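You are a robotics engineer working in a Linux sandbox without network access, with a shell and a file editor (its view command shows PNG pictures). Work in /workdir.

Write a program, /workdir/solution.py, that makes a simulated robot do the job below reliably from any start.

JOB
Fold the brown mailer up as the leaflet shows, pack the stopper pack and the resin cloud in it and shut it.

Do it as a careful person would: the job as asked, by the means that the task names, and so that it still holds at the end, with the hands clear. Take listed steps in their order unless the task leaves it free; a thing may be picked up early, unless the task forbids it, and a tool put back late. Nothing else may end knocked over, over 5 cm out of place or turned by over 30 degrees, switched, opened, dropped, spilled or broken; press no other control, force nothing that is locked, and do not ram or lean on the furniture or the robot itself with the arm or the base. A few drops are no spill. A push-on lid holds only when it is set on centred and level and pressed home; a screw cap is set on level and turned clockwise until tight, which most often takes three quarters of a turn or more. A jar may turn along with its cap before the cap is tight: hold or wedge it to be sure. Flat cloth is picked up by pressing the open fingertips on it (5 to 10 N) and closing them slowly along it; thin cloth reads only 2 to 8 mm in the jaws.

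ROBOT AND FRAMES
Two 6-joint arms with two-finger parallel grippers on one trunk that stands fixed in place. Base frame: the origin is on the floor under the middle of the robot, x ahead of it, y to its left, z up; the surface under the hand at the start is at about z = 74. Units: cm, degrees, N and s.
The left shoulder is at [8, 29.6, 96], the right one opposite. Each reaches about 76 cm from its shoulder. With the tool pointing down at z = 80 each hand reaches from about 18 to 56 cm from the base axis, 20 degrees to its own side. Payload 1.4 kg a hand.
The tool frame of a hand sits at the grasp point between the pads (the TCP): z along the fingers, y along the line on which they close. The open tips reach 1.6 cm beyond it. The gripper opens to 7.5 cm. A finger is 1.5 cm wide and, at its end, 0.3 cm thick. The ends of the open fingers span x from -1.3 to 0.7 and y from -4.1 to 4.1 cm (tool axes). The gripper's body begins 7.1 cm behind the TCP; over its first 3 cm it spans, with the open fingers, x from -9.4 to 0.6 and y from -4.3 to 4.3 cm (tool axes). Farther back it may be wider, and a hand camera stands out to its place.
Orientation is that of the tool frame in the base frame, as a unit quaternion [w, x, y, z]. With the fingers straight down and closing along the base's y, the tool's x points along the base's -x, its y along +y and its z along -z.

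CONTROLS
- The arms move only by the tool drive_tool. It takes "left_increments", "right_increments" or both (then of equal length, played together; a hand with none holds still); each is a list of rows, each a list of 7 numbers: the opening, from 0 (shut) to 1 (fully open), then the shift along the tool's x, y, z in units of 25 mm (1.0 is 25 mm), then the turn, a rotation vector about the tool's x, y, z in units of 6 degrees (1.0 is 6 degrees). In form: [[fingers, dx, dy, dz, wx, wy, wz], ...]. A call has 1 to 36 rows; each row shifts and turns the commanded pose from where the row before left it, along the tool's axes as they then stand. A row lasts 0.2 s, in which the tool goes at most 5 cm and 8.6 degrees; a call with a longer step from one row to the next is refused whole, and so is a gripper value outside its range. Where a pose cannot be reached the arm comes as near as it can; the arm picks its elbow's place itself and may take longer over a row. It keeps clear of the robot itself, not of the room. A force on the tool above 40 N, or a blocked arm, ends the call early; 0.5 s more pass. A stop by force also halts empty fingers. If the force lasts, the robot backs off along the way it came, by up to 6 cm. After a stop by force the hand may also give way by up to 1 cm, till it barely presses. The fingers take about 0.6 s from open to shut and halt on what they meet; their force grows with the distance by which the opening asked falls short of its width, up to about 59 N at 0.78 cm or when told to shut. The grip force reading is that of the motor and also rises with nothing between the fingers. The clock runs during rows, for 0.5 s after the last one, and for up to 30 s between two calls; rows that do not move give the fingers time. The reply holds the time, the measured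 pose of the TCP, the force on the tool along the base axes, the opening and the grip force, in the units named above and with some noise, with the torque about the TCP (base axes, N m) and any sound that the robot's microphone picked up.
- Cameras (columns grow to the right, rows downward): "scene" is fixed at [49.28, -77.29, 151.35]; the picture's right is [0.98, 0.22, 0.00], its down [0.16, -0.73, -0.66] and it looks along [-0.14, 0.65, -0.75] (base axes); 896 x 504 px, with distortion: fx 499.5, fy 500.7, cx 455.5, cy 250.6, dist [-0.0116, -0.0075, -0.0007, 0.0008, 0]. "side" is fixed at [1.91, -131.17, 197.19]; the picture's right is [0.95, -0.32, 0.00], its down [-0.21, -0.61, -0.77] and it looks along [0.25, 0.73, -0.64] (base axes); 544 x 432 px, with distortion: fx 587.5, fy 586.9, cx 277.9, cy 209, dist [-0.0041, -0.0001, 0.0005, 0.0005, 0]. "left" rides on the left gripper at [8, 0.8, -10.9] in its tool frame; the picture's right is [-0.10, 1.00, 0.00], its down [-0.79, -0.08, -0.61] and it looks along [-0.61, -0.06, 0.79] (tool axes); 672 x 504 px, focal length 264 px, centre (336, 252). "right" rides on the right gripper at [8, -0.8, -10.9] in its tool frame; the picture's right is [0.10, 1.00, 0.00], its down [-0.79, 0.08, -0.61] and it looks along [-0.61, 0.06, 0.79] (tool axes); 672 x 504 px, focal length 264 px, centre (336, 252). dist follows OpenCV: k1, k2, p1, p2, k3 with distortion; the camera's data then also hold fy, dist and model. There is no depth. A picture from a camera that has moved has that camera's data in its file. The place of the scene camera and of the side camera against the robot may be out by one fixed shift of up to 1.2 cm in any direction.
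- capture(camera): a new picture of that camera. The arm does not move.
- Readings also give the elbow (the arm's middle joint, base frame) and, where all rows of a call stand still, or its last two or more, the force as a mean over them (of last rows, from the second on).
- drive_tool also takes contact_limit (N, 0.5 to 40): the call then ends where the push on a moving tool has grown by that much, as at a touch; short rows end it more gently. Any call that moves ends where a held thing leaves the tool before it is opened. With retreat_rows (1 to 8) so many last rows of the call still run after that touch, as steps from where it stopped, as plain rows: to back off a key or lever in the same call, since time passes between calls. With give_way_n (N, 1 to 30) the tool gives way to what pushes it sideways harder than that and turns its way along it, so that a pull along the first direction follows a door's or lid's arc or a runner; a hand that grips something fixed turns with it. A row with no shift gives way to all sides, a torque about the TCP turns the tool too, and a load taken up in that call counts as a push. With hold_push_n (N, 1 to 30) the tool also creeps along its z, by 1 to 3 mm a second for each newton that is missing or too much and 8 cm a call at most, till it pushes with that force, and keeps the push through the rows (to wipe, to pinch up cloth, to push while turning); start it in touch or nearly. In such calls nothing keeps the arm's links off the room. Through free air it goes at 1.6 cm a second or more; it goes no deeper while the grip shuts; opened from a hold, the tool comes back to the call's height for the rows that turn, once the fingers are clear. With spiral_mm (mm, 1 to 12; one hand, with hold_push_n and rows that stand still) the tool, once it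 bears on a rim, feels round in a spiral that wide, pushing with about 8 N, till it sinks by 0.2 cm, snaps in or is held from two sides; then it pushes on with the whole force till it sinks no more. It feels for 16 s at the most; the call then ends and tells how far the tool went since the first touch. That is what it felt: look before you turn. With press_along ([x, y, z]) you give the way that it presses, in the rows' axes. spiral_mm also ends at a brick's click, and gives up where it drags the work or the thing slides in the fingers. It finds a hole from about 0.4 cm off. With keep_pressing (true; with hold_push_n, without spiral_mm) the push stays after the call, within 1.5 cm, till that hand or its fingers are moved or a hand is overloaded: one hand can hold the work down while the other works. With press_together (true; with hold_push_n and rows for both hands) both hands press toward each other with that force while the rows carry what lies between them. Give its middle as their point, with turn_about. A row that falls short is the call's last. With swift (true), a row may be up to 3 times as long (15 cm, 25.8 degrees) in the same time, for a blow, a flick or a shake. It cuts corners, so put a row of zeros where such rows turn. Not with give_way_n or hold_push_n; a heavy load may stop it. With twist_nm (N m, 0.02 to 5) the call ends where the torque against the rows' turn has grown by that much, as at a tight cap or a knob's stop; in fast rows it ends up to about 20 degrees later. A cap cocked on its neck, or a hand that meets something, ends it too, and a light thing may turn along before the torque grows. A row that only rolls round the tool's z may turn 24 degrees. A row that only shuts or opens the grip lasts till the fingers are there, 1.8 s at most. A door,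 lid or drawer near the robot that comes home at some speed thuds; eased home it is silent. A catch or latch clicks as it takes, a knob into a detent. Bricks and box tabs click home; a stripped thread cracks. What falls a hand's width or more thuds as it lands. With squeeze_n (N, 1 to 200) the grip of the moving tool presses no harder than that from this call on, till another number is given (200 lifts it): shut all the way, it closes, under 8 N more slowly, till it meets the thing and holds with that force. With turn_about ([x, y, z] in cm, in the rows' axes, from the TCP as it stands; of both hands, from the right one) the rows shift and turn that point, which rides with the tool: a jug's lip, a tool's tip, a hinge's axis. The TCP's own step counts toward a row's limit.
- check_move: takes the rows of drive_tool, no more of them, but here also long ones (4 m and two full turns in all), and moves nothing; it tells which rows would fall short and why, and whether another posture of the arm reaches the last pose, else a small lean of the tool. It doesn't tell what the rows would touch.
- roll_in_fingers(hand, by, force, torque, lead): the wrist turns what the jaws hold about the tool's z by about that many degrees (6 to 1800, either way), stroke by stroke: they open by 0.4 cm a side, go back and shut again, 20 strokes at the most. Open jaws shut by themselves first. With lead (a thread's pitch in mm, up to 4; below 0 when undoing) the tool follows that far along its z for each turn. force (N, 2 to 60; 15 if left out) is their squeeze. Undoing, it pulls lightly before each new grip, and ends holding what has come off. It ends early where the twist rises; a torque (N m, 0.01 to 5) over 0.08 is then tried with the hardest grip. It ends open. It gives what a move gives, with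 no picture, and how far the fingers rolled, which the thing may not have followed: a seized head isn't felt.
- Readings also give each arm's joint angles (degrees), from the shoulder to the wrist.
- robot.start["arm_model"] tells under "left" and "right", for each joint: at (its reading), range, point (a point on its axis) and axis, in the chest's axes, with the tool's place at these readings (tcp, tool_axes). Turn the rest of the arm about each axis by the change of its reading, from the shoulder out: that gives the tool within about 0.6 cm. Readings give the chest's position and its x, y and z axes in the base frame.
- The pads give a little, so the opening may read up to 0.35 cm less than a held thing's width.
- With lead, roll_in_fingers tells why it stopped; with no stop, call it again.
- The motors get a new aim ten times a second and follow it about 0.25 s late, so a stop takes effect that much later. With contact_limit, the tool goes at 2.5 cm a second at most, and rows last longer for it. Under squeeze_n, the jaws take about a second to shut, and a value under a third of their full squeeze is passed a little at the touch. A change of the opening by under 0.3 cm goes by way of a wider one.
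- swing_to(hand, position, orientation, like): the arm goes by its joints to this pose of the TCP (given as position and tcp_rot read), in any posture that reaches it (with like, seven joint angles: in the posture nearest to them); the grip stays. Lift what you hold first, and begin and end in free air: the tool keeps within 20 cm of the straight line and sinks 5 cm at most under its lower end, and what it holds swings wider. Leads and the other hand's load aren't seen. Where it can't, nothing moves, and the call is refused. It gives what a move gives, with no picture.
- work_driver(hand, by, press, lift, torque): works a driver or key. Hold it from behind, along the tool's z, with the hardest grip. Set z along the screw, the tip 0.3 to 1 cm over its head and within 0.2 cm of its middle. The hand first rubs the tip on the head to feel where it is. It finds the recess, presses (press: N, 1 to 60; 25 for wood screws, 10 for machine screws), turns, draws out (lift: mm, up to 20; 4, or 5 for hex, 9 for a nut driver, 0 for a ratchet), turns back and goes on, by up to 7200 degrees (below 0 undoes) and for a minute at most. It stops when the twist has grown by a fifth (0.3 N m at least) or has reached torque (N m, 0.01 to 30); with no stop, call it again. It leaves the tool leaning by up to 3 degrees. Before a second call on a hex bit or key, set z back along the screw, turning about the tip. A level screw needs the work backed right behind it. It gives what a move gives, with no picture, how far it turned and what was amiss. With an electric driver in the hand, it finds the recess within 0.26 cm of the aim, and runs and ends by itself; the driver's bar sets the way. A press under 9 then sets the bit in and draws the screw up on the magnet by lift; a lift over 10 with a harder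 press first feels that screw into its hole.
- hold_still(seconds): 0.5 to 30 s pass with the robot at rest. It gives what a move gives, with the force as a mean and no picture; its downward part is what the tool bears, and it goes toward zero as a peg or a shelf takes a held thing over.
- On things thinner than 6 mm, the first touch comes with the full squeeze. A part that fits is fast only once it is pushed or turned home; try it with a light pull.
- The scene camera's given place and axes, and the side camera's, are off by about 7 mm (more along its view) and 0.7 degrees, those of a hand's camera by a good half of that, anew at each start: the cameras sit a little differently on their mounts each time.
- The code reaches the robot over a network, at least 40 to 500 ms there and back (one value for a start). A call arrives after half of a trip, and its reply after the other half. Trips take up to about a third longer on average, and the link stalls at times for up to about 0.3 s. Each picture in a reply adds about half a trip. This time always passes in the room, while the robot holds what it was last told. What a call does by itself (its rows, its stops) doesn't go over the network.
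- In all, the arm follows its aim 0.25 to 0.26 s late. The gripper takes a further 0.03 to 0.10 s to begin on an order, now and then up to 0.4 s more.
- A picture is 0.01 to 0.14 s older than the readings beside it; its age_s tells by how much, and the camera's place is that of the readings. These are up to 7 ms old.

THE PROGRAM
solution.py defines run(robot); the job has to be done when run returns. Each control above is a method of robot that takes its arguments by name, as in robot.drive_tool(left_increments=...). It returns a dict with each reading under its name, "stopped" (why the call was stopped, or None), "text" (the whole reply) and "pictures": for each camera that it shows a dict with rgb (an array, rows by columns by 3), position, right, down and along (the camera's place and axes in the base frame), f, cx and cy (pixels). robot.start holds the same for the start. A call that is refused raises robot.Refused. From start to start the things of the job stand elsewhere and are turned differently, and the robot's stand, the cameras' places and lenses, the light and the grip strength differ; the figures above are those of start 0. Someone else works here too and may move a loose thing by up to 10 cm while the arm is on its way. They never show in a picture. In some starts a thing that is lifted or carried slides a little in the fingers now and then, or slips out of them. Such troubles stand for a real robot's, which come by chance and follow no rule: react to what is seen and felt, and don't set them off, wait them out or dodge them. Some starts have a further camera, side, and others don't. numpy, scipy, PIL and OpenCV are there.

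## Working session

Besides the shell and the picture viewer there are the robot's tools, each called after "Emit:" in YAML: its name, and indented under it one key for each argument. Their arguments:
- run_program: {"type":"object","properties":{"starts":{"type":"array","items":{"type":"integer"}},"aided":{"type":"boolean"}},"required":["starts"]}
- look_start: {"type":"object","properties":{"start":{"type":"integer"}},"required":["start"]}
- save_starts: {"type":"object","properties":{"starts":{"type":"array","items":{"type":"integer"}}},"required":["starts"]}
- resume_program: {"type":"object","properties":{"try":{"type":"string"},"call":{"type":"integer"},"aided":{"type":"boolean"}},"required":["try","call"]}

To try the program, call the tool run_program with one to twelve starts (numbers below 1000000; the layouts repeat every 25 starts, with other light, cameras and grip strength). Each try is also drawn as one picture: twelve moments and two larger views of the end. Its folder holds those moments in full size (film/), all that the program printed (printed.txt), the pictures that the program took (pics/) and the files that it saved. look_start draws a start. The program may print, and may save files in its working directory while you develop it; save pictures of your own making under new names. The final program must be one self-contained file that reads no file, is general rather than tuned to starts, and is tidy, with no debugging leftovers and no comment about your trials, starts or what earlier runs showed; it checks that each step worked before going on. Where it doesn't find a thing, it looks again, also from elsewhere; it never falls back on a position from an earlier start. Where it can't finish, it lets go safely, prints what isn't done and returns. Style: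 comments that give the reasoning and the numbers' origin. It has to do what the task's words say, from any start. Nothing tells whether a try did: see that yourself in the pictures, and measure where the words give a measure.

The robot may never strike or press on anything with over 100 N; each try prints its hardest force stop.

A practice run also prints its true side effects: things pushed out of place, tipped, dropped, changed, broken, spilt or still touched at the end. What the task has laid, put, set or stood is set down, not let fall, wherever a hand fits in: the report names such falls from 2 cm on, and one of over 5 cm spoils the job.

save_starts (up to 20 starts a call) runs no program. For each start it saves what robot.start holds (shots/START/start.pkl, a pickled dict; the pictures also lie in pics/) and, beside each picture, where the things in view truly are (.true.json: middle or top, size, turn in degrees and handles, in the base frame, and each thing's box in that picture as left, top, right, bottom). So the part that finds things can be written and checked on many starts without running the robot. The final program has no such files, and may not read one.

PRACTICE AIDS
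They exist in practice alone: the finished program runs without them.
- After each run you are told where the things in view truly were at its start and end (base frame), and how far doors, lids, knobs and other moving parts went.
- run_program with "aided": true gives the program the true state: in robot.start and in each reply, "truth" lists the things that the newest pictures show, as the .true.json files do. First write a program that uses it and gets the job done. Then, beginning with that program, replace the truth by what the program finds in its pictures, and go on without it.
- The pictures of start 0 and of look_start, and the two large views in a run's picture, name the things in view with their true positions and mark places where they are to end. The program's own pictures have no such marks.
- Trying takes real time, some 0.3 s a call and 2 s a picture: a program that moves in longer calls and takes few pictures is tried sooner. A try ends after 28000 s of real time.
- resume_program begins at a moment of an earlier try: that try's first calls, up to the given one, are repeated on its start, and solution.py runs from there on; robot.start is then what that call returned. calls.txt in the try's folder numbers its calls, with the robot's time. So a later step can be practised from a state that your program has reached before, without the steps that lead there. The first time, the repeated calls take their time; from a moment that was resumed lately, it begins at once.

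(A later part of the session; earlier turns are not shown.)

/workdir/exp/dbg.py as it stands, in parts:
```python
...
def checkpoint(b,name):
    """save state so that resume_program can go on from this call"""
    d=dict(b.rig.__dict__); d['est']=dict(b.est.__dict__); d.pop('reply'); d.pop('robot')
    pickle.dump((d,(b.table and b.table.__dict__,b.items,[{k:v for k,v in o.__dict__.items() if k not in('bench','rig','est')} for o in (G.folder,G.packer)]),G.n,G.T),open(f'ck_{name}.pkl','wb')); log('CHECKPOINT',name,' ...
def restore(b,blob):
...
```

```bash
cd /workdir; cat src/c_model* src/e_state*; ./brief 63
```

```text
BOARD = 0.3


def build_panels():
    """The blank lying flat: u to its right, v toward the lid, origin under the floor's middle.

    name -> (parent, point on the crease, way the panel sticks out, outline, free edges)."""
    def mirrored(half):
        return half + [(-u, v) for u, v in half[::-1]]

    def both_ends(half):
        return half + [(u, -v) for u, v in half[::-1]]

    notch = [(1.05 * cosd(a), -11.4 + 1.05 * sind(a)) for a in (0, 36, 72)]
    corner = [(5.2 + 2 * cosd(a), 25.0 + 2 * sind(a)) for a in (0, 30, 60, 90)]
    panels = {
        "floor": (None, (0, 0), (0, 1), mirrored([(8.84, -5.15), (8.84, 5.15)]), []),
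        "front": ("floor", (0, -5.15), (0, -1), mirrored([(8.6, -5.15), (8.6, -11.4)] + notch), range(1, 8)),
        "back": ("floor", (0, 5.15), (0, 1), mirrored([(8.6, 5.15), (8.6, 11.45)]), []),
        "lid": ("back", (0, 11.45), (0, 1), mirrored([(7.7, 11.45), (7.7, 21.43)]), []),
        "tuck": ("lid", (0, 21.43), (0, 1), mirrored([(7.2, 21.43)] + corner), range(9)),
    }
    ear = [(8.5, 5.32), (12.7, 5.32), (13.0, 5.7), (13.0, 9.8), (10.6, 11.0), (8.5, 11.12)]
    wing = [(7.7, 11.6), (8.6, 11.7), (10.0, 12.4), (11.5, 13.8), (12.9, 15.9), (12.9, 18.8), (7.7, 20.9)]
    for side, s in (("L", -1), ("R", 1)):
        for name, parent, outline, free in (
                ("front_ear", "front", [(u, -v) for u, v in ear], range(5)),
                ("back_ear", "back", ear, range(5)),
                ("wing", "lid", wing, range(6)),
                ("outer", "floor", both_ends([(8.84, 5.15), (15.14, 5.15)]), (0, 2)),
                ("top", "outer" + side, both_ends([(15.14, 4.8), (15.81, 4.8)]), (0, 2)),
                ("inner", "top" + side, both_ends([(15.81, 4.77), (21.9, 4.5)]), range(3))):
            panels[name + side] = (parent, (s * outline[0][0], 0), (s, 0), [(s * u, v) for u, v in outline], free)
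    return {name: (parent, vec(*at, BOARD / 2), vec(*out, 0), np.array(outline, float), list(free))
            for name, (parent, at, out, outline, free) in panels.items()}


PANELS = build_panels()
CREASES = list(PANELS)[1:]


def panel_poses(angles):
    """For each panel the motion from its flat place to its folded one (box frame)."""
    poses = {}
    for name, (parent, at, out, _, _) in PANELS.items():
        if parent is None:
            poses[name] = np.eye(4)
        else:
            R = rot((out[1], -out[0], 0), angles.get(name, 0.0))
            poses[name] = poses[parent] @ pose(at - R @ at, R)
    return poses


def inside(outline, pts):
    """Which points lie in a polygon."""
    a, b = outline[:, None], np.roll(outline, -1, 0)[:, None]
    x, y = pts[:, 0], pts[:, 1]
    spans = (a[..., 1] > y) != (b[..., 1] > y)
    cross = a[..., 0] + (y - a[..., 1]) * (b[..., 0] - a[..., 0]) / (b[..., 1] - a[..., 1] + 1e-12)
    return (spans & (x < cross)).sum(0) % 2 == 1


def edge_samples(name, spacing=0.45):
    """Points along a panel's outline, their outward normals, and the panel beyond (-1 at a cut edge)."""
    outline, free = PANELS[name][3:]
    following = np.roll(outline, -1, 0)
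    turn = np.sign(np.sum(outline[:, 0] * following[:, 1] - outline[:, 1] * following[:, 0]))
    pts, normals, cut = [], [], []
    for i, (a, b) in enumerate(zip(outline, following)):
        n = int(np.linalg.norm(b - a) / spacing)
        d = unit(b - a)
        for k in range(n):
            pts.append((*(a + (b - a) * (k + 0.5) / n), BOARD / 2))
            normals.append((turn * d[1], -turn * d[0], 0))
            cut.append(i in free)
    pts, normals, cut = np.array(pts), np.array(normals), np.array(cut)
    covers = np.array([inside(panel[3], pts + 0.2 * normals) for panel in PANELS.values()])
    use = cut | covers.any(0)
    return pts[use], normals[use], np.where(cut, -1, covers.argmax(0))[use]


EDGES = {name: edge_samples(name) for name in PANELS}


def block(xs, ys, zs):
    return np.array([(x, y, z) for x in xs for y in ys for z in zs], float)


def surface_points(angles):
    """Points 2 cm apart all over the mailer (box frame)."""
    flat = block(range(-21, 22, 2), np.arange(-10.7, 27, 1.95), (BOARD / 2,))
    return np.vstack([apply(T, flat[inside(PANELS[name][3], flat)]) for name, T in panel_poses(angles).items()])


# A finger's cross sections from the tip back (tool z, least x, greatest x, thickness).
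FINGER = [(1.6, -0.5, 0.5, 0.3), (-1.0, -2.9, 0.6, 0.85), (-3.0, -5.1, 0.7, 1.9),
          (-4.3, -9.3, 0.7, 2.9), (-6.5, -9.3, 0.7, 2.9)]


def gripper_pieces(gap):
    """Convex pieces of the gripper in the tool frame."""
    pieces = [block((-9.4, 0.7), (-4.5, 4.5), (-8.3, -5.4)), block((-7.4, -1.4), (-3, 3), (-19.5, -8.3))]
    for s in (-1, 1):
        rings = [block((x0, x1), (s * gap / 2, s * (gap / 2 + t)), (z,)) for z, x0, x1, t in FINGER]
        pieces += [np.vstack(pair) for pair in zip(rings, rings[1:])]
    return pieces


def arm_capsules(hand, T):
    """The arm's links, wrist motors and camera as (end, end, radius) in the base frame."""
    _, P, A = arm_chain(hand, joints_for(hand, T)[0])
    lift = np.cross(unit(P[3] - P[2]), A[2])
    return [(P[1], P[2], 4.0), (P[2], P[2] + 5.5 * lift, 4.5), (P[2] + 5.5 * lift, P[3], 3.8),
            (P[3], P[4] + 6 * A[4], 3.8), (P[4] + 3 * A[4], P[4] + 7 * A[4], 3.6),
            (*apply(T, [(-4.4, 0, -9), (-4.4, 0, -17)]), 3.3),
            (*apply(T, [(-1.5, 0, -11.8), (8, 0, -11.8)]), 0.8),
            (*apply(T, [(8.4, -0.8, -11.8), (8.4, 0.8, -11.8)]), 1.8)]


def segment_gaps(A, B):
    """Least distances between two lists of capsules, as a table."""
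    s = np.linspace(0, 1, 9)[:, None, None]
    a0, a1, ra = (np.array(c) for c in zip(*A))
    b0, b1, rb = (np.array(c) for c in zip(*B))
    p = (a0 + s * (a1 - a0))[:, :, None] - b0
    d = b1 - b0
    t = np.clip((p * d).sum(-1) / (d * d).sum(-1), 0, 1)
    return np.linalg.norm(p - t[..., None] * d, axis=-1).min(0) - ra[:, None] - rb


def hand_capsules(T):
    palm = [(*apply(T, [(x, -3, -6.5), (x, 3, -6.5)]), 2.0) for x in (-7.6, -4.4, -1.2)]
    return palm + [(*apply(T, [(0, 0, 1.0), (x, 0, -4.5)]), 0.7) for x in (0, -6.5)]


def spheres(capsules):
    a, b, r = (np.array(c) for c in zip(*capsules))
    return np.vstack([a, (a + b) / 2, b]), np.tile(r, 3)


PLATE = vec(-5, -38, 82), vec(16, 38, 89.3)  # opposite corners


def self_clearance(poses):
    """How near the arms come to each other and to the plate that carries them."""
    bodies = [arm_capsules(hand, T) + hand_capsules(T) for hand, T in poses.items()]
    pts, radii = spheres([capsule for body in bodies for capsule in body[2:]])
    plate = (np.linalg.norm(pts - np.clip(pts, *PLATE), axis=1) - radii).min()
    return min(plate, segment_gaps(*bodies).min()) if len(bodies) == 2 else plate


TABLE_Z = 74.0
# Spread of an arm's errors: joint zeros (degrees), then the hand's and the base's seat (cm, degrees).
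ARM_SPREAD = vec(1.3, 1.3, 1.3, 2.0, 2.0, 2.0, 0.15, 0.15, 0.15, 0.5, 0.5, 0.5, 0.25, 0.25, 0.4, 0.4, 0.4, 0.3)
ARM_PLAY = vec(0.12, 0.12, 0.1, 0.3, 0.3, 0.3)  # what is left from pose to pose (backlash)
FIXED_CAMERA_SPREAD = vec(1.2, 1.2, 1.2, 0.8, 0.8, 0.8)


class Estimate:
    """One Kalman filter over the arms' and cameras' errors and the mailer's pose and creases."""

    def __init__(self):
        spreads = {"left": ARM_SPREAD, "right": ARM_SPREAD, "scene": FIXED_CAMERA_SPREAD,
                   "side": FIXED_CAMERA_SPREAD, "play": ARM_PLAY, "box": vec(2, 2, 0.01, 0.02, 0.02, 4)}
        spreads.update({name: vec(0.1) for name in CREASES})
        self.at, n = {}, 0
        for name, spread in spreads.items():
            self.at[name] = slice(n, n + len(spread))
            n += len(spread)
        self.x = np.zeros(n)
        self.P = np.diag(np.concatenate(list(spreads.values())) ** 2)
        self.mount = dict(CAMERA_MOUNT)

    def assume(self, name, value, spread):
        """Forget what was known of one part and start it afresh."""
        s = self.at[name]
        self.x[s] = value
        self.P[s, :] = self.P[:, s] = 0
        self.P[s, s] = np.diag(np.atleast_1d(spread) ** 2.0)

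    def assume_box(self, T, cm, deg):
        self.assume("box", (T[0, 3], T[1, 3], 0, 0, 0, atan2d(T[1, 0], T[0, 0])), (cm, cm, 0.01, 0.02, 0.02, deg))

    def loosen(self, name, spread):
        """Allow for one part having moved."""
        s = self.at[name]
        self.P[s, s] += np.diag(np.atleast_1d(spread) ** 2.0)

    def box(self, x=None):
        b = (self.x if x is None else x)[self.at["box"]]
        return pose(b[:3] + TABLE_Z * UP, rz(b[5]) @ from_rotvec((b[3], b[4], 0)))

    def angles(self):
        return {name: self.x[self.at[name]][0] for name in CREASES}

    def spread(self, name):
        return np.sqrt(np.diag(self.P)[self.at[name]])

    @staticmethod
    def error_model(hand, T):
        """How each of an arm's errors moves the tool at a read pose."""
        _, points, axes = arm_chain(hand, joints_for(hand, T)[0])
        p, R, O = T[:3, 3], T[:3, :3], np.zeros((3, 3))
        joints = np.hstack([np.radians(np.cross(axes, p - points)), axes]).T
        lever = np.radians(np.cross(np.eye(3), p - ARM_BASE[hand])).T
        return np.hstack([joints, np.block([[R, O], [O, R]]), np.block([[np.eye(3), lever], [O, np.eye(3)]])])

    def true_pose(self, hand, read):
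        return nudged(read, self.error_model(hand, read) @ self.x[self.at[hand]])

    def read_pose(self, hand, true):
        """The reading at which the tool truly stands at a pose."""
        read = true
        for _ in range(2):
            read = nudged(true, -self.error_model(hand, read) @ self.x[self.at[hand]])
        return read

    def see(self, view, least=0.55, tries=None):
        """Learn from a view.

        tries lists other first guesses ({crease or "box": value}); the best fit is taken.
        Returns per panel the edge points matched and expected, or None if too few match."""
        name, read = view.pic.camera, view.pic.read
        self.assume("play", 0, ARM_PLAY)
        model = self.error_model(name, read) if name in HANDS else None

        def camera(x):
            if model is None:
                return inv(self.box(x)) @ nudged(read, x[self.at[name]])
            return inv(self.box(x)) @ nudged(read, model @ x[self.at[name]] + x[self.at["play"]]) @ self.mount[name]

        n = len(self.x)
        now = camera(self.x)
        G = np.zeros((6 + len(CREASES), n))
        G[6:, n - len(CREASES):] = np.eye(len(CREASES))
        for part in (name, "play", "box"):
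            for i in range(n)[self.at[part]]:
                G[:6, i] = pose_change(now, camera(self.x + 1e-3 * np.eye(n)[i])) / 1e-3
        S = G @ self.P @ G.T + 1e-8 * np.eye(len(G))
        # Search as far along the edges' normals as the present doubt about the pose calls for.
        doubt = np.sqrt(np.diag(S))
        far = view.pic.f[0] * (doubt[:3].max() / np.linalg.norm(now[:3, 3]) + np.radians(doubt[3:6].max()))
        far = max(far, view.pic.f[0] * np.radians(doubt[6:].max()) * 8 / np.linalg.norm(now[:3, 3]))
        reaches = [r for r in (40, 25, 14) if r < 2.5 * far and (model is not None or r < 20)] + [8, 5, 4, 4]
        best = None
        for guess in tries or [{}]:
            x = self.x.copy()
            for part, value in guess.items():
                x[self.at[part]] = value
            start = np.concatenate([pose_change(now, camera(x)), (x - self.x)[-len(CREASES):]])
            fit = fit_edges(view, now, self.angles(), S, reaches, start)
            matched, expected = sum(fit[2].values()), sum(fit[3].values())
            merit = matched - 0.5 * expected - 0.5 * fit[0] @ np.linalg.solve(S, fit[0])
            if best is None or merit > best[0]:
                best = (merit, matched, expected, fit)
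        _, matched, expected, (y, after, *counts) = best
        trace_fit(self, name, view, now, y, matched, expected)  # DEBUG
        if matched < max(25, least * expected):
            return None
        K = self.P @ G.T @ np.linalg.inv(S)
        step = K @ y
        # A second pass makes up for the curvature of large corrections.
        step = step + K[:, :6] @ (y[:6] - pose_change(now, camera(self.x + step)))
        self.x = self.x + step
        self.P = self.P - K @ (S - after) @ K.T
        self.P = (self.P + self.P.T) / 2
        return counts
0: @survey:35 gc14 @clear:49 slide[-16.0.0.2][16.0.0. slide[-16.0.0.2][5.-8.0. -1(0) 23(20) @pf:97 slide[-16.0.0.2][5.-8.0. -1(0) 5(7) 28(30) @pb:152 slide[-16.0.0.2][5.-8.0. 30(28) slide[-16.0.0.2][5.-8.0. 28(10) lost lost 83(84) @front:244 lost 81(89?) lost lost 81(89?) lost lost lost 81(97?) lost lost 81(90?) FAILED back the crease 'back' does not stay folded
2: @survey:35 gc14 @clear:49 slide[-5.8.0.2][5.-8.0.2 slide[-5.15.0.2][10.0.0. 27(25) @pf:84 slide[-5.8.0.2][5.-8.0.2 0(2) 0(1) 23(25) @pb:142 slide[-5.8.0.2][5.-8.0.2 reloc F:look as expected routeleft90910 routeleft87117 F:reach reloc FAILED front the mailer does not look as expected
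11: @survey:35 gp14 gc14 gc14 gc14 @clear:72 21(18) @pf:85 slide[-5.8.0.2][5.-8.0.2 1(2) 3(5) 4(5) 25(26) @pb:152 slide[-16.0.0.2][5.-8.0. slide[-5.15.0.2][-5.-8.0 reloc F:look as expected routeleft342926 routeleft34009 F:reach reloc FAILED front the mailer does not look as expected
13: @survey:35 gp14 gc-37 gc14 @clear:69 slide[-16.0.0.2][5.0.0.2 slide[-5.8.0.2][5.-8.0.2 slide[-5.8.0.2][5.-8.0.2 slide[-5.8.0.2][5.-8.0.2 slide[-5.8.0.2][5.-8.0.2 25(24) @pf:136 slide[-5.8.0.2][5.-8.0.2 24(26) @pb:164 slide[-5.8.0.2][5.-8.0.2 reloc slide[-5.8.0.2][5.-8.0.2 36(34) slide[-5.8.0.2][5.-8.0.2 33(10) lost 84(85) @front:264 lost lost lost 80(88?) lost lost lost lost 81(105?) lost lost lost 80(92?) lost lost 81(93?) FAILED back the crease 'back' does not stay folded
19: @survey:35 gp6 @clear:49 27(25) @pf:62 slide[-5.8.0.2][5.-8.0.2 slide[-5.15.0.2][5.0.0.2 reloc slide[-16.0.0.2][10.0.0. -1(-0) 4(5) 28(29) @pb:146 slide[-16.0.0.2][5.0.0.2 36(34) slide[-16.0.0.2][5.0.0.2 slide[-16.0.0.2][16.0.0. slide[-16.0.0.2][16.0.0. lost 85(85) @front:258 lost lost 82(90?) lost lost 81(96?) lost lost 81(91?) lost lost lost 81(93?) FAILED back the crease 'back' does not stay folded
20: @survey:35 gp14 gc9 @clear:63 slide[-5.15.0.2][5.0.0.2 lost 27(26) @pf:90 slide[-5.15.0.2][5.0.0.2 reloc slide[-16.0.0.2][5.0.0.2 slide[-16.0.0.2][5.0.0.2 slide[-16.0.0.2][5.0.0.2 slide[-16.0.0.2][5.0.0.2 23(54?) @pb:170 slide[-16.0.0.2][5.0.0.2 slide[-16.0.0.2][5.0.0.2 slide[-16.0.0.2][5.0.0.2 slide[-16.0.0.2][5.0.0.2 slide[-16.0.0.2][5.0.0.2 slide[-16.0.0.2][5.0.0.2 85(85) @front:271 lost 81(90?) lost 81(90?) lost lost lost 81(97?) lost lost lost 81(90?) FAILED back the crease 'back' does not stay folded
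```

```bash
cd /workdir; cat dry; for s in 0 2 11 13 19 20; do echo "== $s"; grep -E "^spot|CHECK|^slide" runs/063_start$s/log.txt | cut -c1-70 | paste -sd'|' | sed 's/  */ /g; s/CHECKPOINT/\n@/g'; done
```

```text
#!/usr/bin/env python3
# kinematic dry run of solution.py on saved starts with perfect perception: dry start [v]
import os,sys,pickle,json,glob,time,numpy as np
n=sys.argv[1]; os.makedirs(f'/tmp/dry{n}',exist_ok=True); os.chdir(f'/tmp/dry{n}'); ns={}; exec(compile(open('/workdir/solution.py').read(),'solution.py','exec'),ns); ns['BLOB']=None; globals().update(ns)
st=pickle.load(open(f'/workdir/shots/{n}/start.pkl','rb')); TR={}
for f in glob.glob(f'/workdir/shots/{n}/pics/*.true.json'):
    T=json.load(open(f)); TR.update({t['name']:t for t in (T if isinstance(T,list) else T['things'])})
class Fake:
    Refused=RuntimeError
    def __init__(s): s.T=dict(PARK); s.g=dict.fromkeys(HANDS,7.5); s.t=0; s.start=s.reply()
    def reply(s):
        r={'stopped':None,'text':'clock click','clock':s.t}
        for h in HANDS:
            x,y,z,w=Rotation.from_matrix(s.T[h][:3,:3]).as_quat()
            r.update({h+'_position':s.T[h][:3,3].copy(),h+'_tcp_rot':[w,x,y,z],h+'_force':[0,0,0],h+'_wrist_torque':[0,0,0],h+'_finger_gap':max(s.g[h],.25),h+'_grip_force':0})
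        return r
    def drive_tool(s,**k):
        for h in HANDS:
            for row in k.get(h+'_increments',[]):
                row=np.array(row); s.g[h]=row[0]*7.5; s.T[h]=s.T[h]@pose(row[1:4]*2.5,from_rotvec(row[4:]*6))
        s.t+=.7+.2*max(len(k.get(h+'_increments',[])) for h in HANDS)
        return s.reply()
    def hold_still(s,seconds): s.t+=seconds; return s.reply()
def survey(b):
    P=[Picture(c,st['pictures'][c],st) for c in ('scene',*HANDS)]; b.rig.tints={p.camera:table_tint([p]) for p in P}
    fp=lambda k: flat_pose(*TR[k]['centre'][:2],TR[k]['yaw'])
    b.est.assume_box(fp('brown mailer'),.1,.1); b.items={k:fp(k) for k in ITEMS}
    b.table=Table([b.rig.view(p) for p in P],np.vstack([apply(b.est.box(),surface_points({})),b.item_points()])); trace_survey(b,P)
def inspect(b,camera,moved=0,**creases):
    for k,a in creases.items(): b.est.assume(k,a[0],1)
    return b.est.angles()
Bench.survey=survey; Bench.inspect=inspect; Rig.picture=lambda *a,**k:None; Packer.glance=Packer.holds=lambda *a:True
Packer.in_box=lambda p,h,k,*a:np.linalg.norm((p.bench.items[k]-p.est.box())[:2,3])<5
def bd(b,poses,force): b.rig.move(poses); return dict.fromkeys(poses,0)
Bench.bear_down=bd
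out=[]
def lg(*a):
    s=' '.join(map(str,a)).strip()
    if len(sys.argv)>2: print(s)
    elif s.startswith(('!!','route','FAILED','failed','grip')): out.append(s)
    elif s.startswith('spot'):
        if a[-2]<12: out.append(f'spot{a[3].astype(int)}:{a[-2]}')
    elif s.startswith('CHECK'): out.append('@'+a[1])
ns['log']=lg; G.dry=True; t=time.process_time()
f=Fake(); run(f); print(n,f'[{f.t:.0f}s cpu{time.process_time()-t:.0f}]',re.sub(r'(@\w+ )+(@\w+)',r'\2',re.sub(' +',' ',' '.join(k for i,k in enumerate(out) if not i or k!=out[i-1]))))
== 0

@ survey call 35 clock 52.9|spot [ 44. 10. -96.] -> [ 44. 10. -45.] 18 -17|spot [ 44. 10. -96.] -> [ 48. 10. -55.] 18 5|spot [ 44. 10. -96.] -> [ 44. 10. -65.] 18 -62|spot [ 44. 10. -96.] -> [ 44. 10. -90.] 18 17|spot [ 44. 10. -96.] -> [ 44. 6. -95.] 18 5|
@ clear call 49 clock 83.7|spot [ 44. 10. -96.] -> [ 44. 10. -45.] 18 -17|spot [ 44. 10. -96.] -> [ 44. 10. -45.] 18 -17|slide [-16. 0. 0.2] [16. 0. 0.2]|spot [ 42. 9. -83.] -> [ 42. 10. -50.] 18 -5|slide [-16. 0. 0.2] [ 5. -8. 0.2]|spot [ 42. 9. -57.] -> [ 40. 8. -55.] 18 13|spot [ 42. 9. -57.] -> [ 40. 8. -55.] 18 14|
@ pf call 97 clock 195.0|spot [ 41. 9. -57.] -> [ 48. 10. -55.] 18 -6|spot [ 41. 9. -57.] -> [ 48. 10. -55.] 18 -6|slide [-16. 0. 0.2] [ 5. -8. 0.2]|spot [ 47. 10. -54.] -> [ 48. 10. -55.] 18 16|spot [ 47. 10. -55.] -> [ 48. 10. -55.] 18 16|spot [ 47. 10. -56.] -> [ 48. 10. -55.] 18 16|
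@ pb call 152 clock 331.0|spot [ 47. 10. -56.] -> [ 46. 10. -40.] 18 -7|spot [ 47. 10. -56.] -> [ 46. 10. -40.] 18 -7|slide [-16. 0. 0.2] [ 5. -8. 0.2]|spot [ 46. 9. -42.] -> [ 46. 10. -40.] 18 15|spot [ 46. 9. -42.] -> [ 48. 10. -55.] 18 10|spot [ 46. 9. -42.] -> [ 48. 10. -55.] 18 10|slide [-16. 0. 0.2] [ 5. -8. 0.2]|spot [ 48. 10. -54.] -> [ 48. 10. -54.] 18 18|spot [ 48. 10. -54.] -> [ 48. 10. -45.] 18 8|spot [ 48. 10. -45.] -> [ 48. 10. -55.] 18 3|
@ front call 244 clock 535.9
== 2

@ survey call 35 clock 49.2|spot [ 47. -3. -54.] -> [ 42. 0. -45.] 18 -24|spot [ 47. -3. -54.] -> [ 48. -2. -50.] 18 16|spot [ 47. -3. -54.] -> [ 47. -3. -54.] 18 18|spot [ 47. -3. -54.] -> [ 46. -2. -80.] 18 -64|spot [ 47. -3. -54.] -> [ 48. -2. -80.] 18 -3|
@ clear call 49 clock 76.8|spot [ 47. -3. -54.] -> [ 42. 0. -45.] 18 -24|spot [ 47. -3. -54.] -> [ 42. 0. -45.] 18 -24|slide [-5. 8. 0.2] [ 5. -8. 0.2]|spot [ 43. -0. -50.] -> [ 42. 0. -45.] 18 10|slide [-5. 15. 0.2] [10. 0. 0.2]|spot [ 43. 0. -49.] -> [ 42. 0. -45.] 18 15|
@ pf call 84 clock 160.2|spot [ 42. 0. -49.] -> [ 48. 0. -50.] 18 -4|spot [ 42. 0. -49.] -> [ 48. 0. -50.] 18 -4|slide [-5. 8. 0.2] [ 5. -8. 0.2]|spot [ 48. 1. -49.] -> [ 48. 1. -49.] 18 18|spot [ 48. 1. -49.] -> [ 48. 1. -49.] 18 18|spot [ 48. 1. -49.] -> [ 48. 1. -49.] 18 18|
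@ pb call 142 clock 292.8|spot [ 48. 1. -50.] -> [ 44. 4. -45.] 18 -15|spot [ 48. 1. -50.] -> [ 44. 4. -45.] 18 -15|slide [-5. 8. 0.2] [ 5. -8. 0.2]
== 11

@ survey call 35 clock 49.6|spot [ 38. 1. -61.] -> [ 38. 2. -60.] 18 18|spot [ 38. 1. -61.] -> [ 48. 14. -60.] 16 -13|spot [ 38. 1. -61.] -> [ 40. 2. -75.] 18 0|spot [ 38. 1. -61.] -> [ 36. 2. -80.] 18 -18|spot [ 38. 1. -61.] -> [ 40. 2. -85.] 18 -63|
@ clear call 72 clock 124.3|spot [ 38. 1. -61.] -> [ 38. 2. -60.] 18 18|
@ pf call 85 clock 157.1|spot [ 37. 1. -61.] -> [ 48. 14. -60.] 16 -13|spot [ 37. 1. -61.] -> [ 48. 14. -60.] 16 -13|slide [-5. 8. 0.2] [ 5. -8. 0.2]|spot [ 48. 14. -62.] -> [ 48. 14. -60.] 16 15|spot [ 48. 14. -63.] -> [ 48. 14. -60.] 16 14|spot [ 48. 14. -63.] -> [ 48. 14. -60.] 16 12|spot [ 48. 14. -63.] -> [ 48. 14. -60.] 16 12|
@ pb call 152 clock 327.9|spot [ 48. 14. -64.] -> [ 46. 12. -40.] 18 -21|spot [ 48. 14. -64.] -> [ 46. 12. -40.] 18 -21|slide [-16. 0. 0.2] [ 5. -8. 0.2]|spot [ 47. 11. -44.] -> [ 46. 12. -40.] 18 12|slide [-5. 15. 0.2] [-5. -8. 0.2]
== 13

@ survey call 35 clock 49.0|spot [ 47. -8. -101.] -> [ 46. 4. -35.] 18 -71|spot [ 47. -8. -101.] -> [ 48. -4. -45.] 18 -51|spot [ 47. -8. -101.] -> [ 46. -8. -70.] 18 -101|spot [ 47. -8. -101.] -> [ 47. -8. -101.] 18 18|spot [ 47. -8. -101.] -> [ 46. -8. -100.] 18 17|
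@ clear call 69 clock 119.6|spot [ 47. -8. -101.] -> [ 46. 4. -35.] 18 -71|spot [ 47. -8. -101.] -> [ 46. 4. -35.] 18 -71|slide [-16. 0. 0.2] [5. 0. 0.2]|spot [ 46. -3. -76.] -> [ 46. 4. -35.] 18 -38|slide [-5. 8. 0.2] [ 5. -8. 0.2]|spot [ 46. 4. -52.] -> [ 46. 4. -35.] 18 0|slide [-5. 8. 0.2] [ 5. -8. 0.2]|spot [ 46. 4. -45.] -> [ 46. 4. -35.] 18 9|slide [-5. 8. 0.2] [ 5. -8. 0.2]|spot [ 46. 4. -44.] -> [ 46. 4. -35.] 18 9|slide [-5. 8. 0.2] [ 5. -8. 0.2]|spot [ 46. 4. -42.] -> [ 46. 4. -35.] 18 10|
@ pf call 136 clock 278.0|spot [ 46. 4. -42.] -> [ 48. 2. -45.] 18 10|spot [ 46. 4. -42.] -> [ 48. 2. -45.] 18 10|slide [-5. 8. 0.2] [ 5. -8. 0.2]|spot [ 48. 2. -44.] -> [ 48. 2. -45.] 18 16|
@ pb call 164 clock 343.7|spot [ 48. 2. -43.] -> [ 46. 4. -35.] 18 -6|spot [ 48. 2. -43.] -> [ 46. 4. -35.] 18 -6|slide [-5. 8. 0.2] [ 5. -8. 0.2]|spot [ 47. 5. -40.] -> [ 46. 6. -40.] 18 11|slide [-5. 8. 0.2] [ 5. -8. 0.2]|spot [ 46. 5. -40.] -> [ 46. 6. -40.] 18 15|spot [ 46. 4. -41.] -> [ 48. 2. -45.] 18 11|spot [ 46. 4. -41.] -> [ 48. 2. -45.] 18 11|slide [-5. 8. 0.2] [ 5. -8. 0.2]|spot [ 48. 2. -44.] -> [ 48. 2. -45.] 18 16|spot [ 47. 2. -43.] -> [ 47. 2. -43.] 18 18|spot [ 47. 2. -43.] -> [ 48. 2. -50.] 18 13|
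@ front call 264 clock 556.5
== 19

@ survey call 35 clock 47.0|spot [42. 30. -3.] -> [42. 30. -3.] 18 18|spot [42. 30. -3.] -> [ 46. 18. -55.] 11 -127|spot [42. 30. -3.] -> [ 42. 22. -55.] 11 -127|spot [42. 30. -3.] -> [ 44. 20. -80.] 15 -245|spot [42. 30. -3.] -> [ 46. 20. -75.] 18 -140|
@ clear call 49 clock 82.0|spot [42. 30. -3.] -> [42. 30. -3.] 18 18|
@ pf call 62 clock 113.5|spot [42. 30. -3.] -> [ 46. 18. -55.] 11 -124|spot [42. 30. -3.] -> [ 46. 18. -55.] 11 -124|slide [-5. 8. 0.2] [ 5. -8. 0.2]|spot [ 44. 25. -25.] -> [ 46. 18. -55.] 11 -66|slide [-5. 15. 0.2] [5. 0. 0.2]|spot [ 46. 22. -44.] -> [ 46. 18. -55.] 11 -23|slide [-16. 0. 0.2] [10. 0. 0.2]|spot [ 47. 18. -54.] -> [ 46. 18. -55.] 11 7|spot [ 47. 18. -55.] -> [ 46. 18. -55.] 11 9|spot [ 47. 18. -56.] -> [ 46. 18. -55.] 11 8|
@ pb call 146 clock 309.9|spot [ 48. 18. -56.] -> [ 46. 20. -35.] 18 -2|spot [ 48. 18. -56.] -> [ 46. 20. -35.] 18 -2|slide [-16. 0. 0.2] [5. 0. 0.2]|spot [ 47. 19. -39.] -> [ 46. 20. -35.] 18 14|spot [ 46. 19. -40.] -> [ 46. 18. -55.] 11 -24|spot [ 46. 19. -40.] -> [ 46. 18. -55.] 11 -24|slide [-16. 0. 0.2] [5. 0. 0.2]|spot [ 47. 19. -48.] -> [ 46. 18. -55.] 11 -10|slide [-16. 0. 0.2] [16. 0. 0.2]|spot [ 47. 18. -53.] -> [ 46. 18. -55.] 11 3|slide [-16. 0. 0.2] [16. 0. 0.2]|spot [ 47. 18. -53.] -> [ 46. 18. -55.] 11 7|spot [ 46. 18. -53.] -> [ 48. 18. -40.] 18 6|spot [ 48. 18. -40.] -> [ 46. 18. -55.] 11 -29|
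@ front call 258 clock 554.8
== 20

@ survey call 35 clock 52.7|spot [ 32. 19. -37.] -> [ 38. 22. -35.] 18 -3|spot [ 32. 19. -37.] -> [ 48. 4. -45.] 13 -15|spot [ 32. 19. -37.] -> [ 46. 6. -55.] 13 -130|spot [ 32. 19. -37.] -> [ 36. 18. -80.] 18 -55|spot [ 32. 19. -37.] -> [ 42. 12. -80.] 18 -75|
@ clear call 63 clock 114.0|spot [ 32. 19. -37.] -> [ 38. 22. -35.] 18 -3|spot [ 32. 19. -37.] -> [ 38. 22. -35.] 18 -3|slide [-5. 15. 0.2] [5. 0. 0.2]|spot [ 38. 22. -36.] -> [ 38. 22. -36.] 18 18|
@ pf call 90 clock 177.4|spot [ 37. 22. -36.] -> [ 48. 2. -50.] 12 -7|spot [ 37. 22. -36.] -> [ 48. 2. -50.] 12 -7|slide [-5. 15. 0.2] [5. 0. 0.2]|spot [ 48. 5. -34.] -> [ 48. 2. -50.] 12 -11|slide [-16. 0. 0.2] [5. 0. 0.2]|spot [ 48. 2. -35.] -> [ 48. 2. -50.] 12 -4|slide [-16. 0. 0.2] [5. 0. 0.2]|spot [ 48. 2. -37.] -> [ 48. 2. -50.] 12 2|slide [-16. 0. 0.2] [5. 0. 0.2]|spot [ 48. 2. -38.] -> [ 48. 2. -50.] 12 2|slide [-16. 0. 0.2] [5. 0. 0.2]|spot [ 48. 2. -42.] -> [ 48. 2. -50.] 12 4|
@ pb call 170 clock 370.6|spot [ 49. 3. -42.] -> [ 48. 2. -50.] 12 4|spot [ 49. 3. -42.] -> [ 48. 2. -50.] 12 4|slide [-16. 0. 0.2] [5. 0. 0.2]|spot [ 49. 2. -44.] -> [ 48. 2. -50.] 12 4|slide [-16. 0. 0.2] [5. 0. 0.2]|spot [ 49. 2. -44.] -> [ 48. 2. -50.] 12 4|slide [-16. 0. 0.2] [5. 0. 0.2]|spot [ 49. 2. -45.] -> [ 48. 2. -50.] 12 4|slide [-16. 0. 0.2] [5. 0. 0.2]|spot [ 49. 2. -45.] -> [ 48. 2. -50.] 12 4|slide [-16. 0. 0.2] [5. 0. 0.2]|spot [ 49. 2. -45.] -> [ 48. 2. -50.] 12 4|slide [-16. 0. 0.2] [5. 0. 0.2]|spot [ 49. 2. -45.] -> [ 48. 2. -50.] 12 4|spot [ 48. 2. -45.] -> [ 40. 14. -35.] 18 4|spot [ 40. 14. -35.] -> [ 40. 16. -65.] 12 -12|
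@ front call 271 clock 625.8
```

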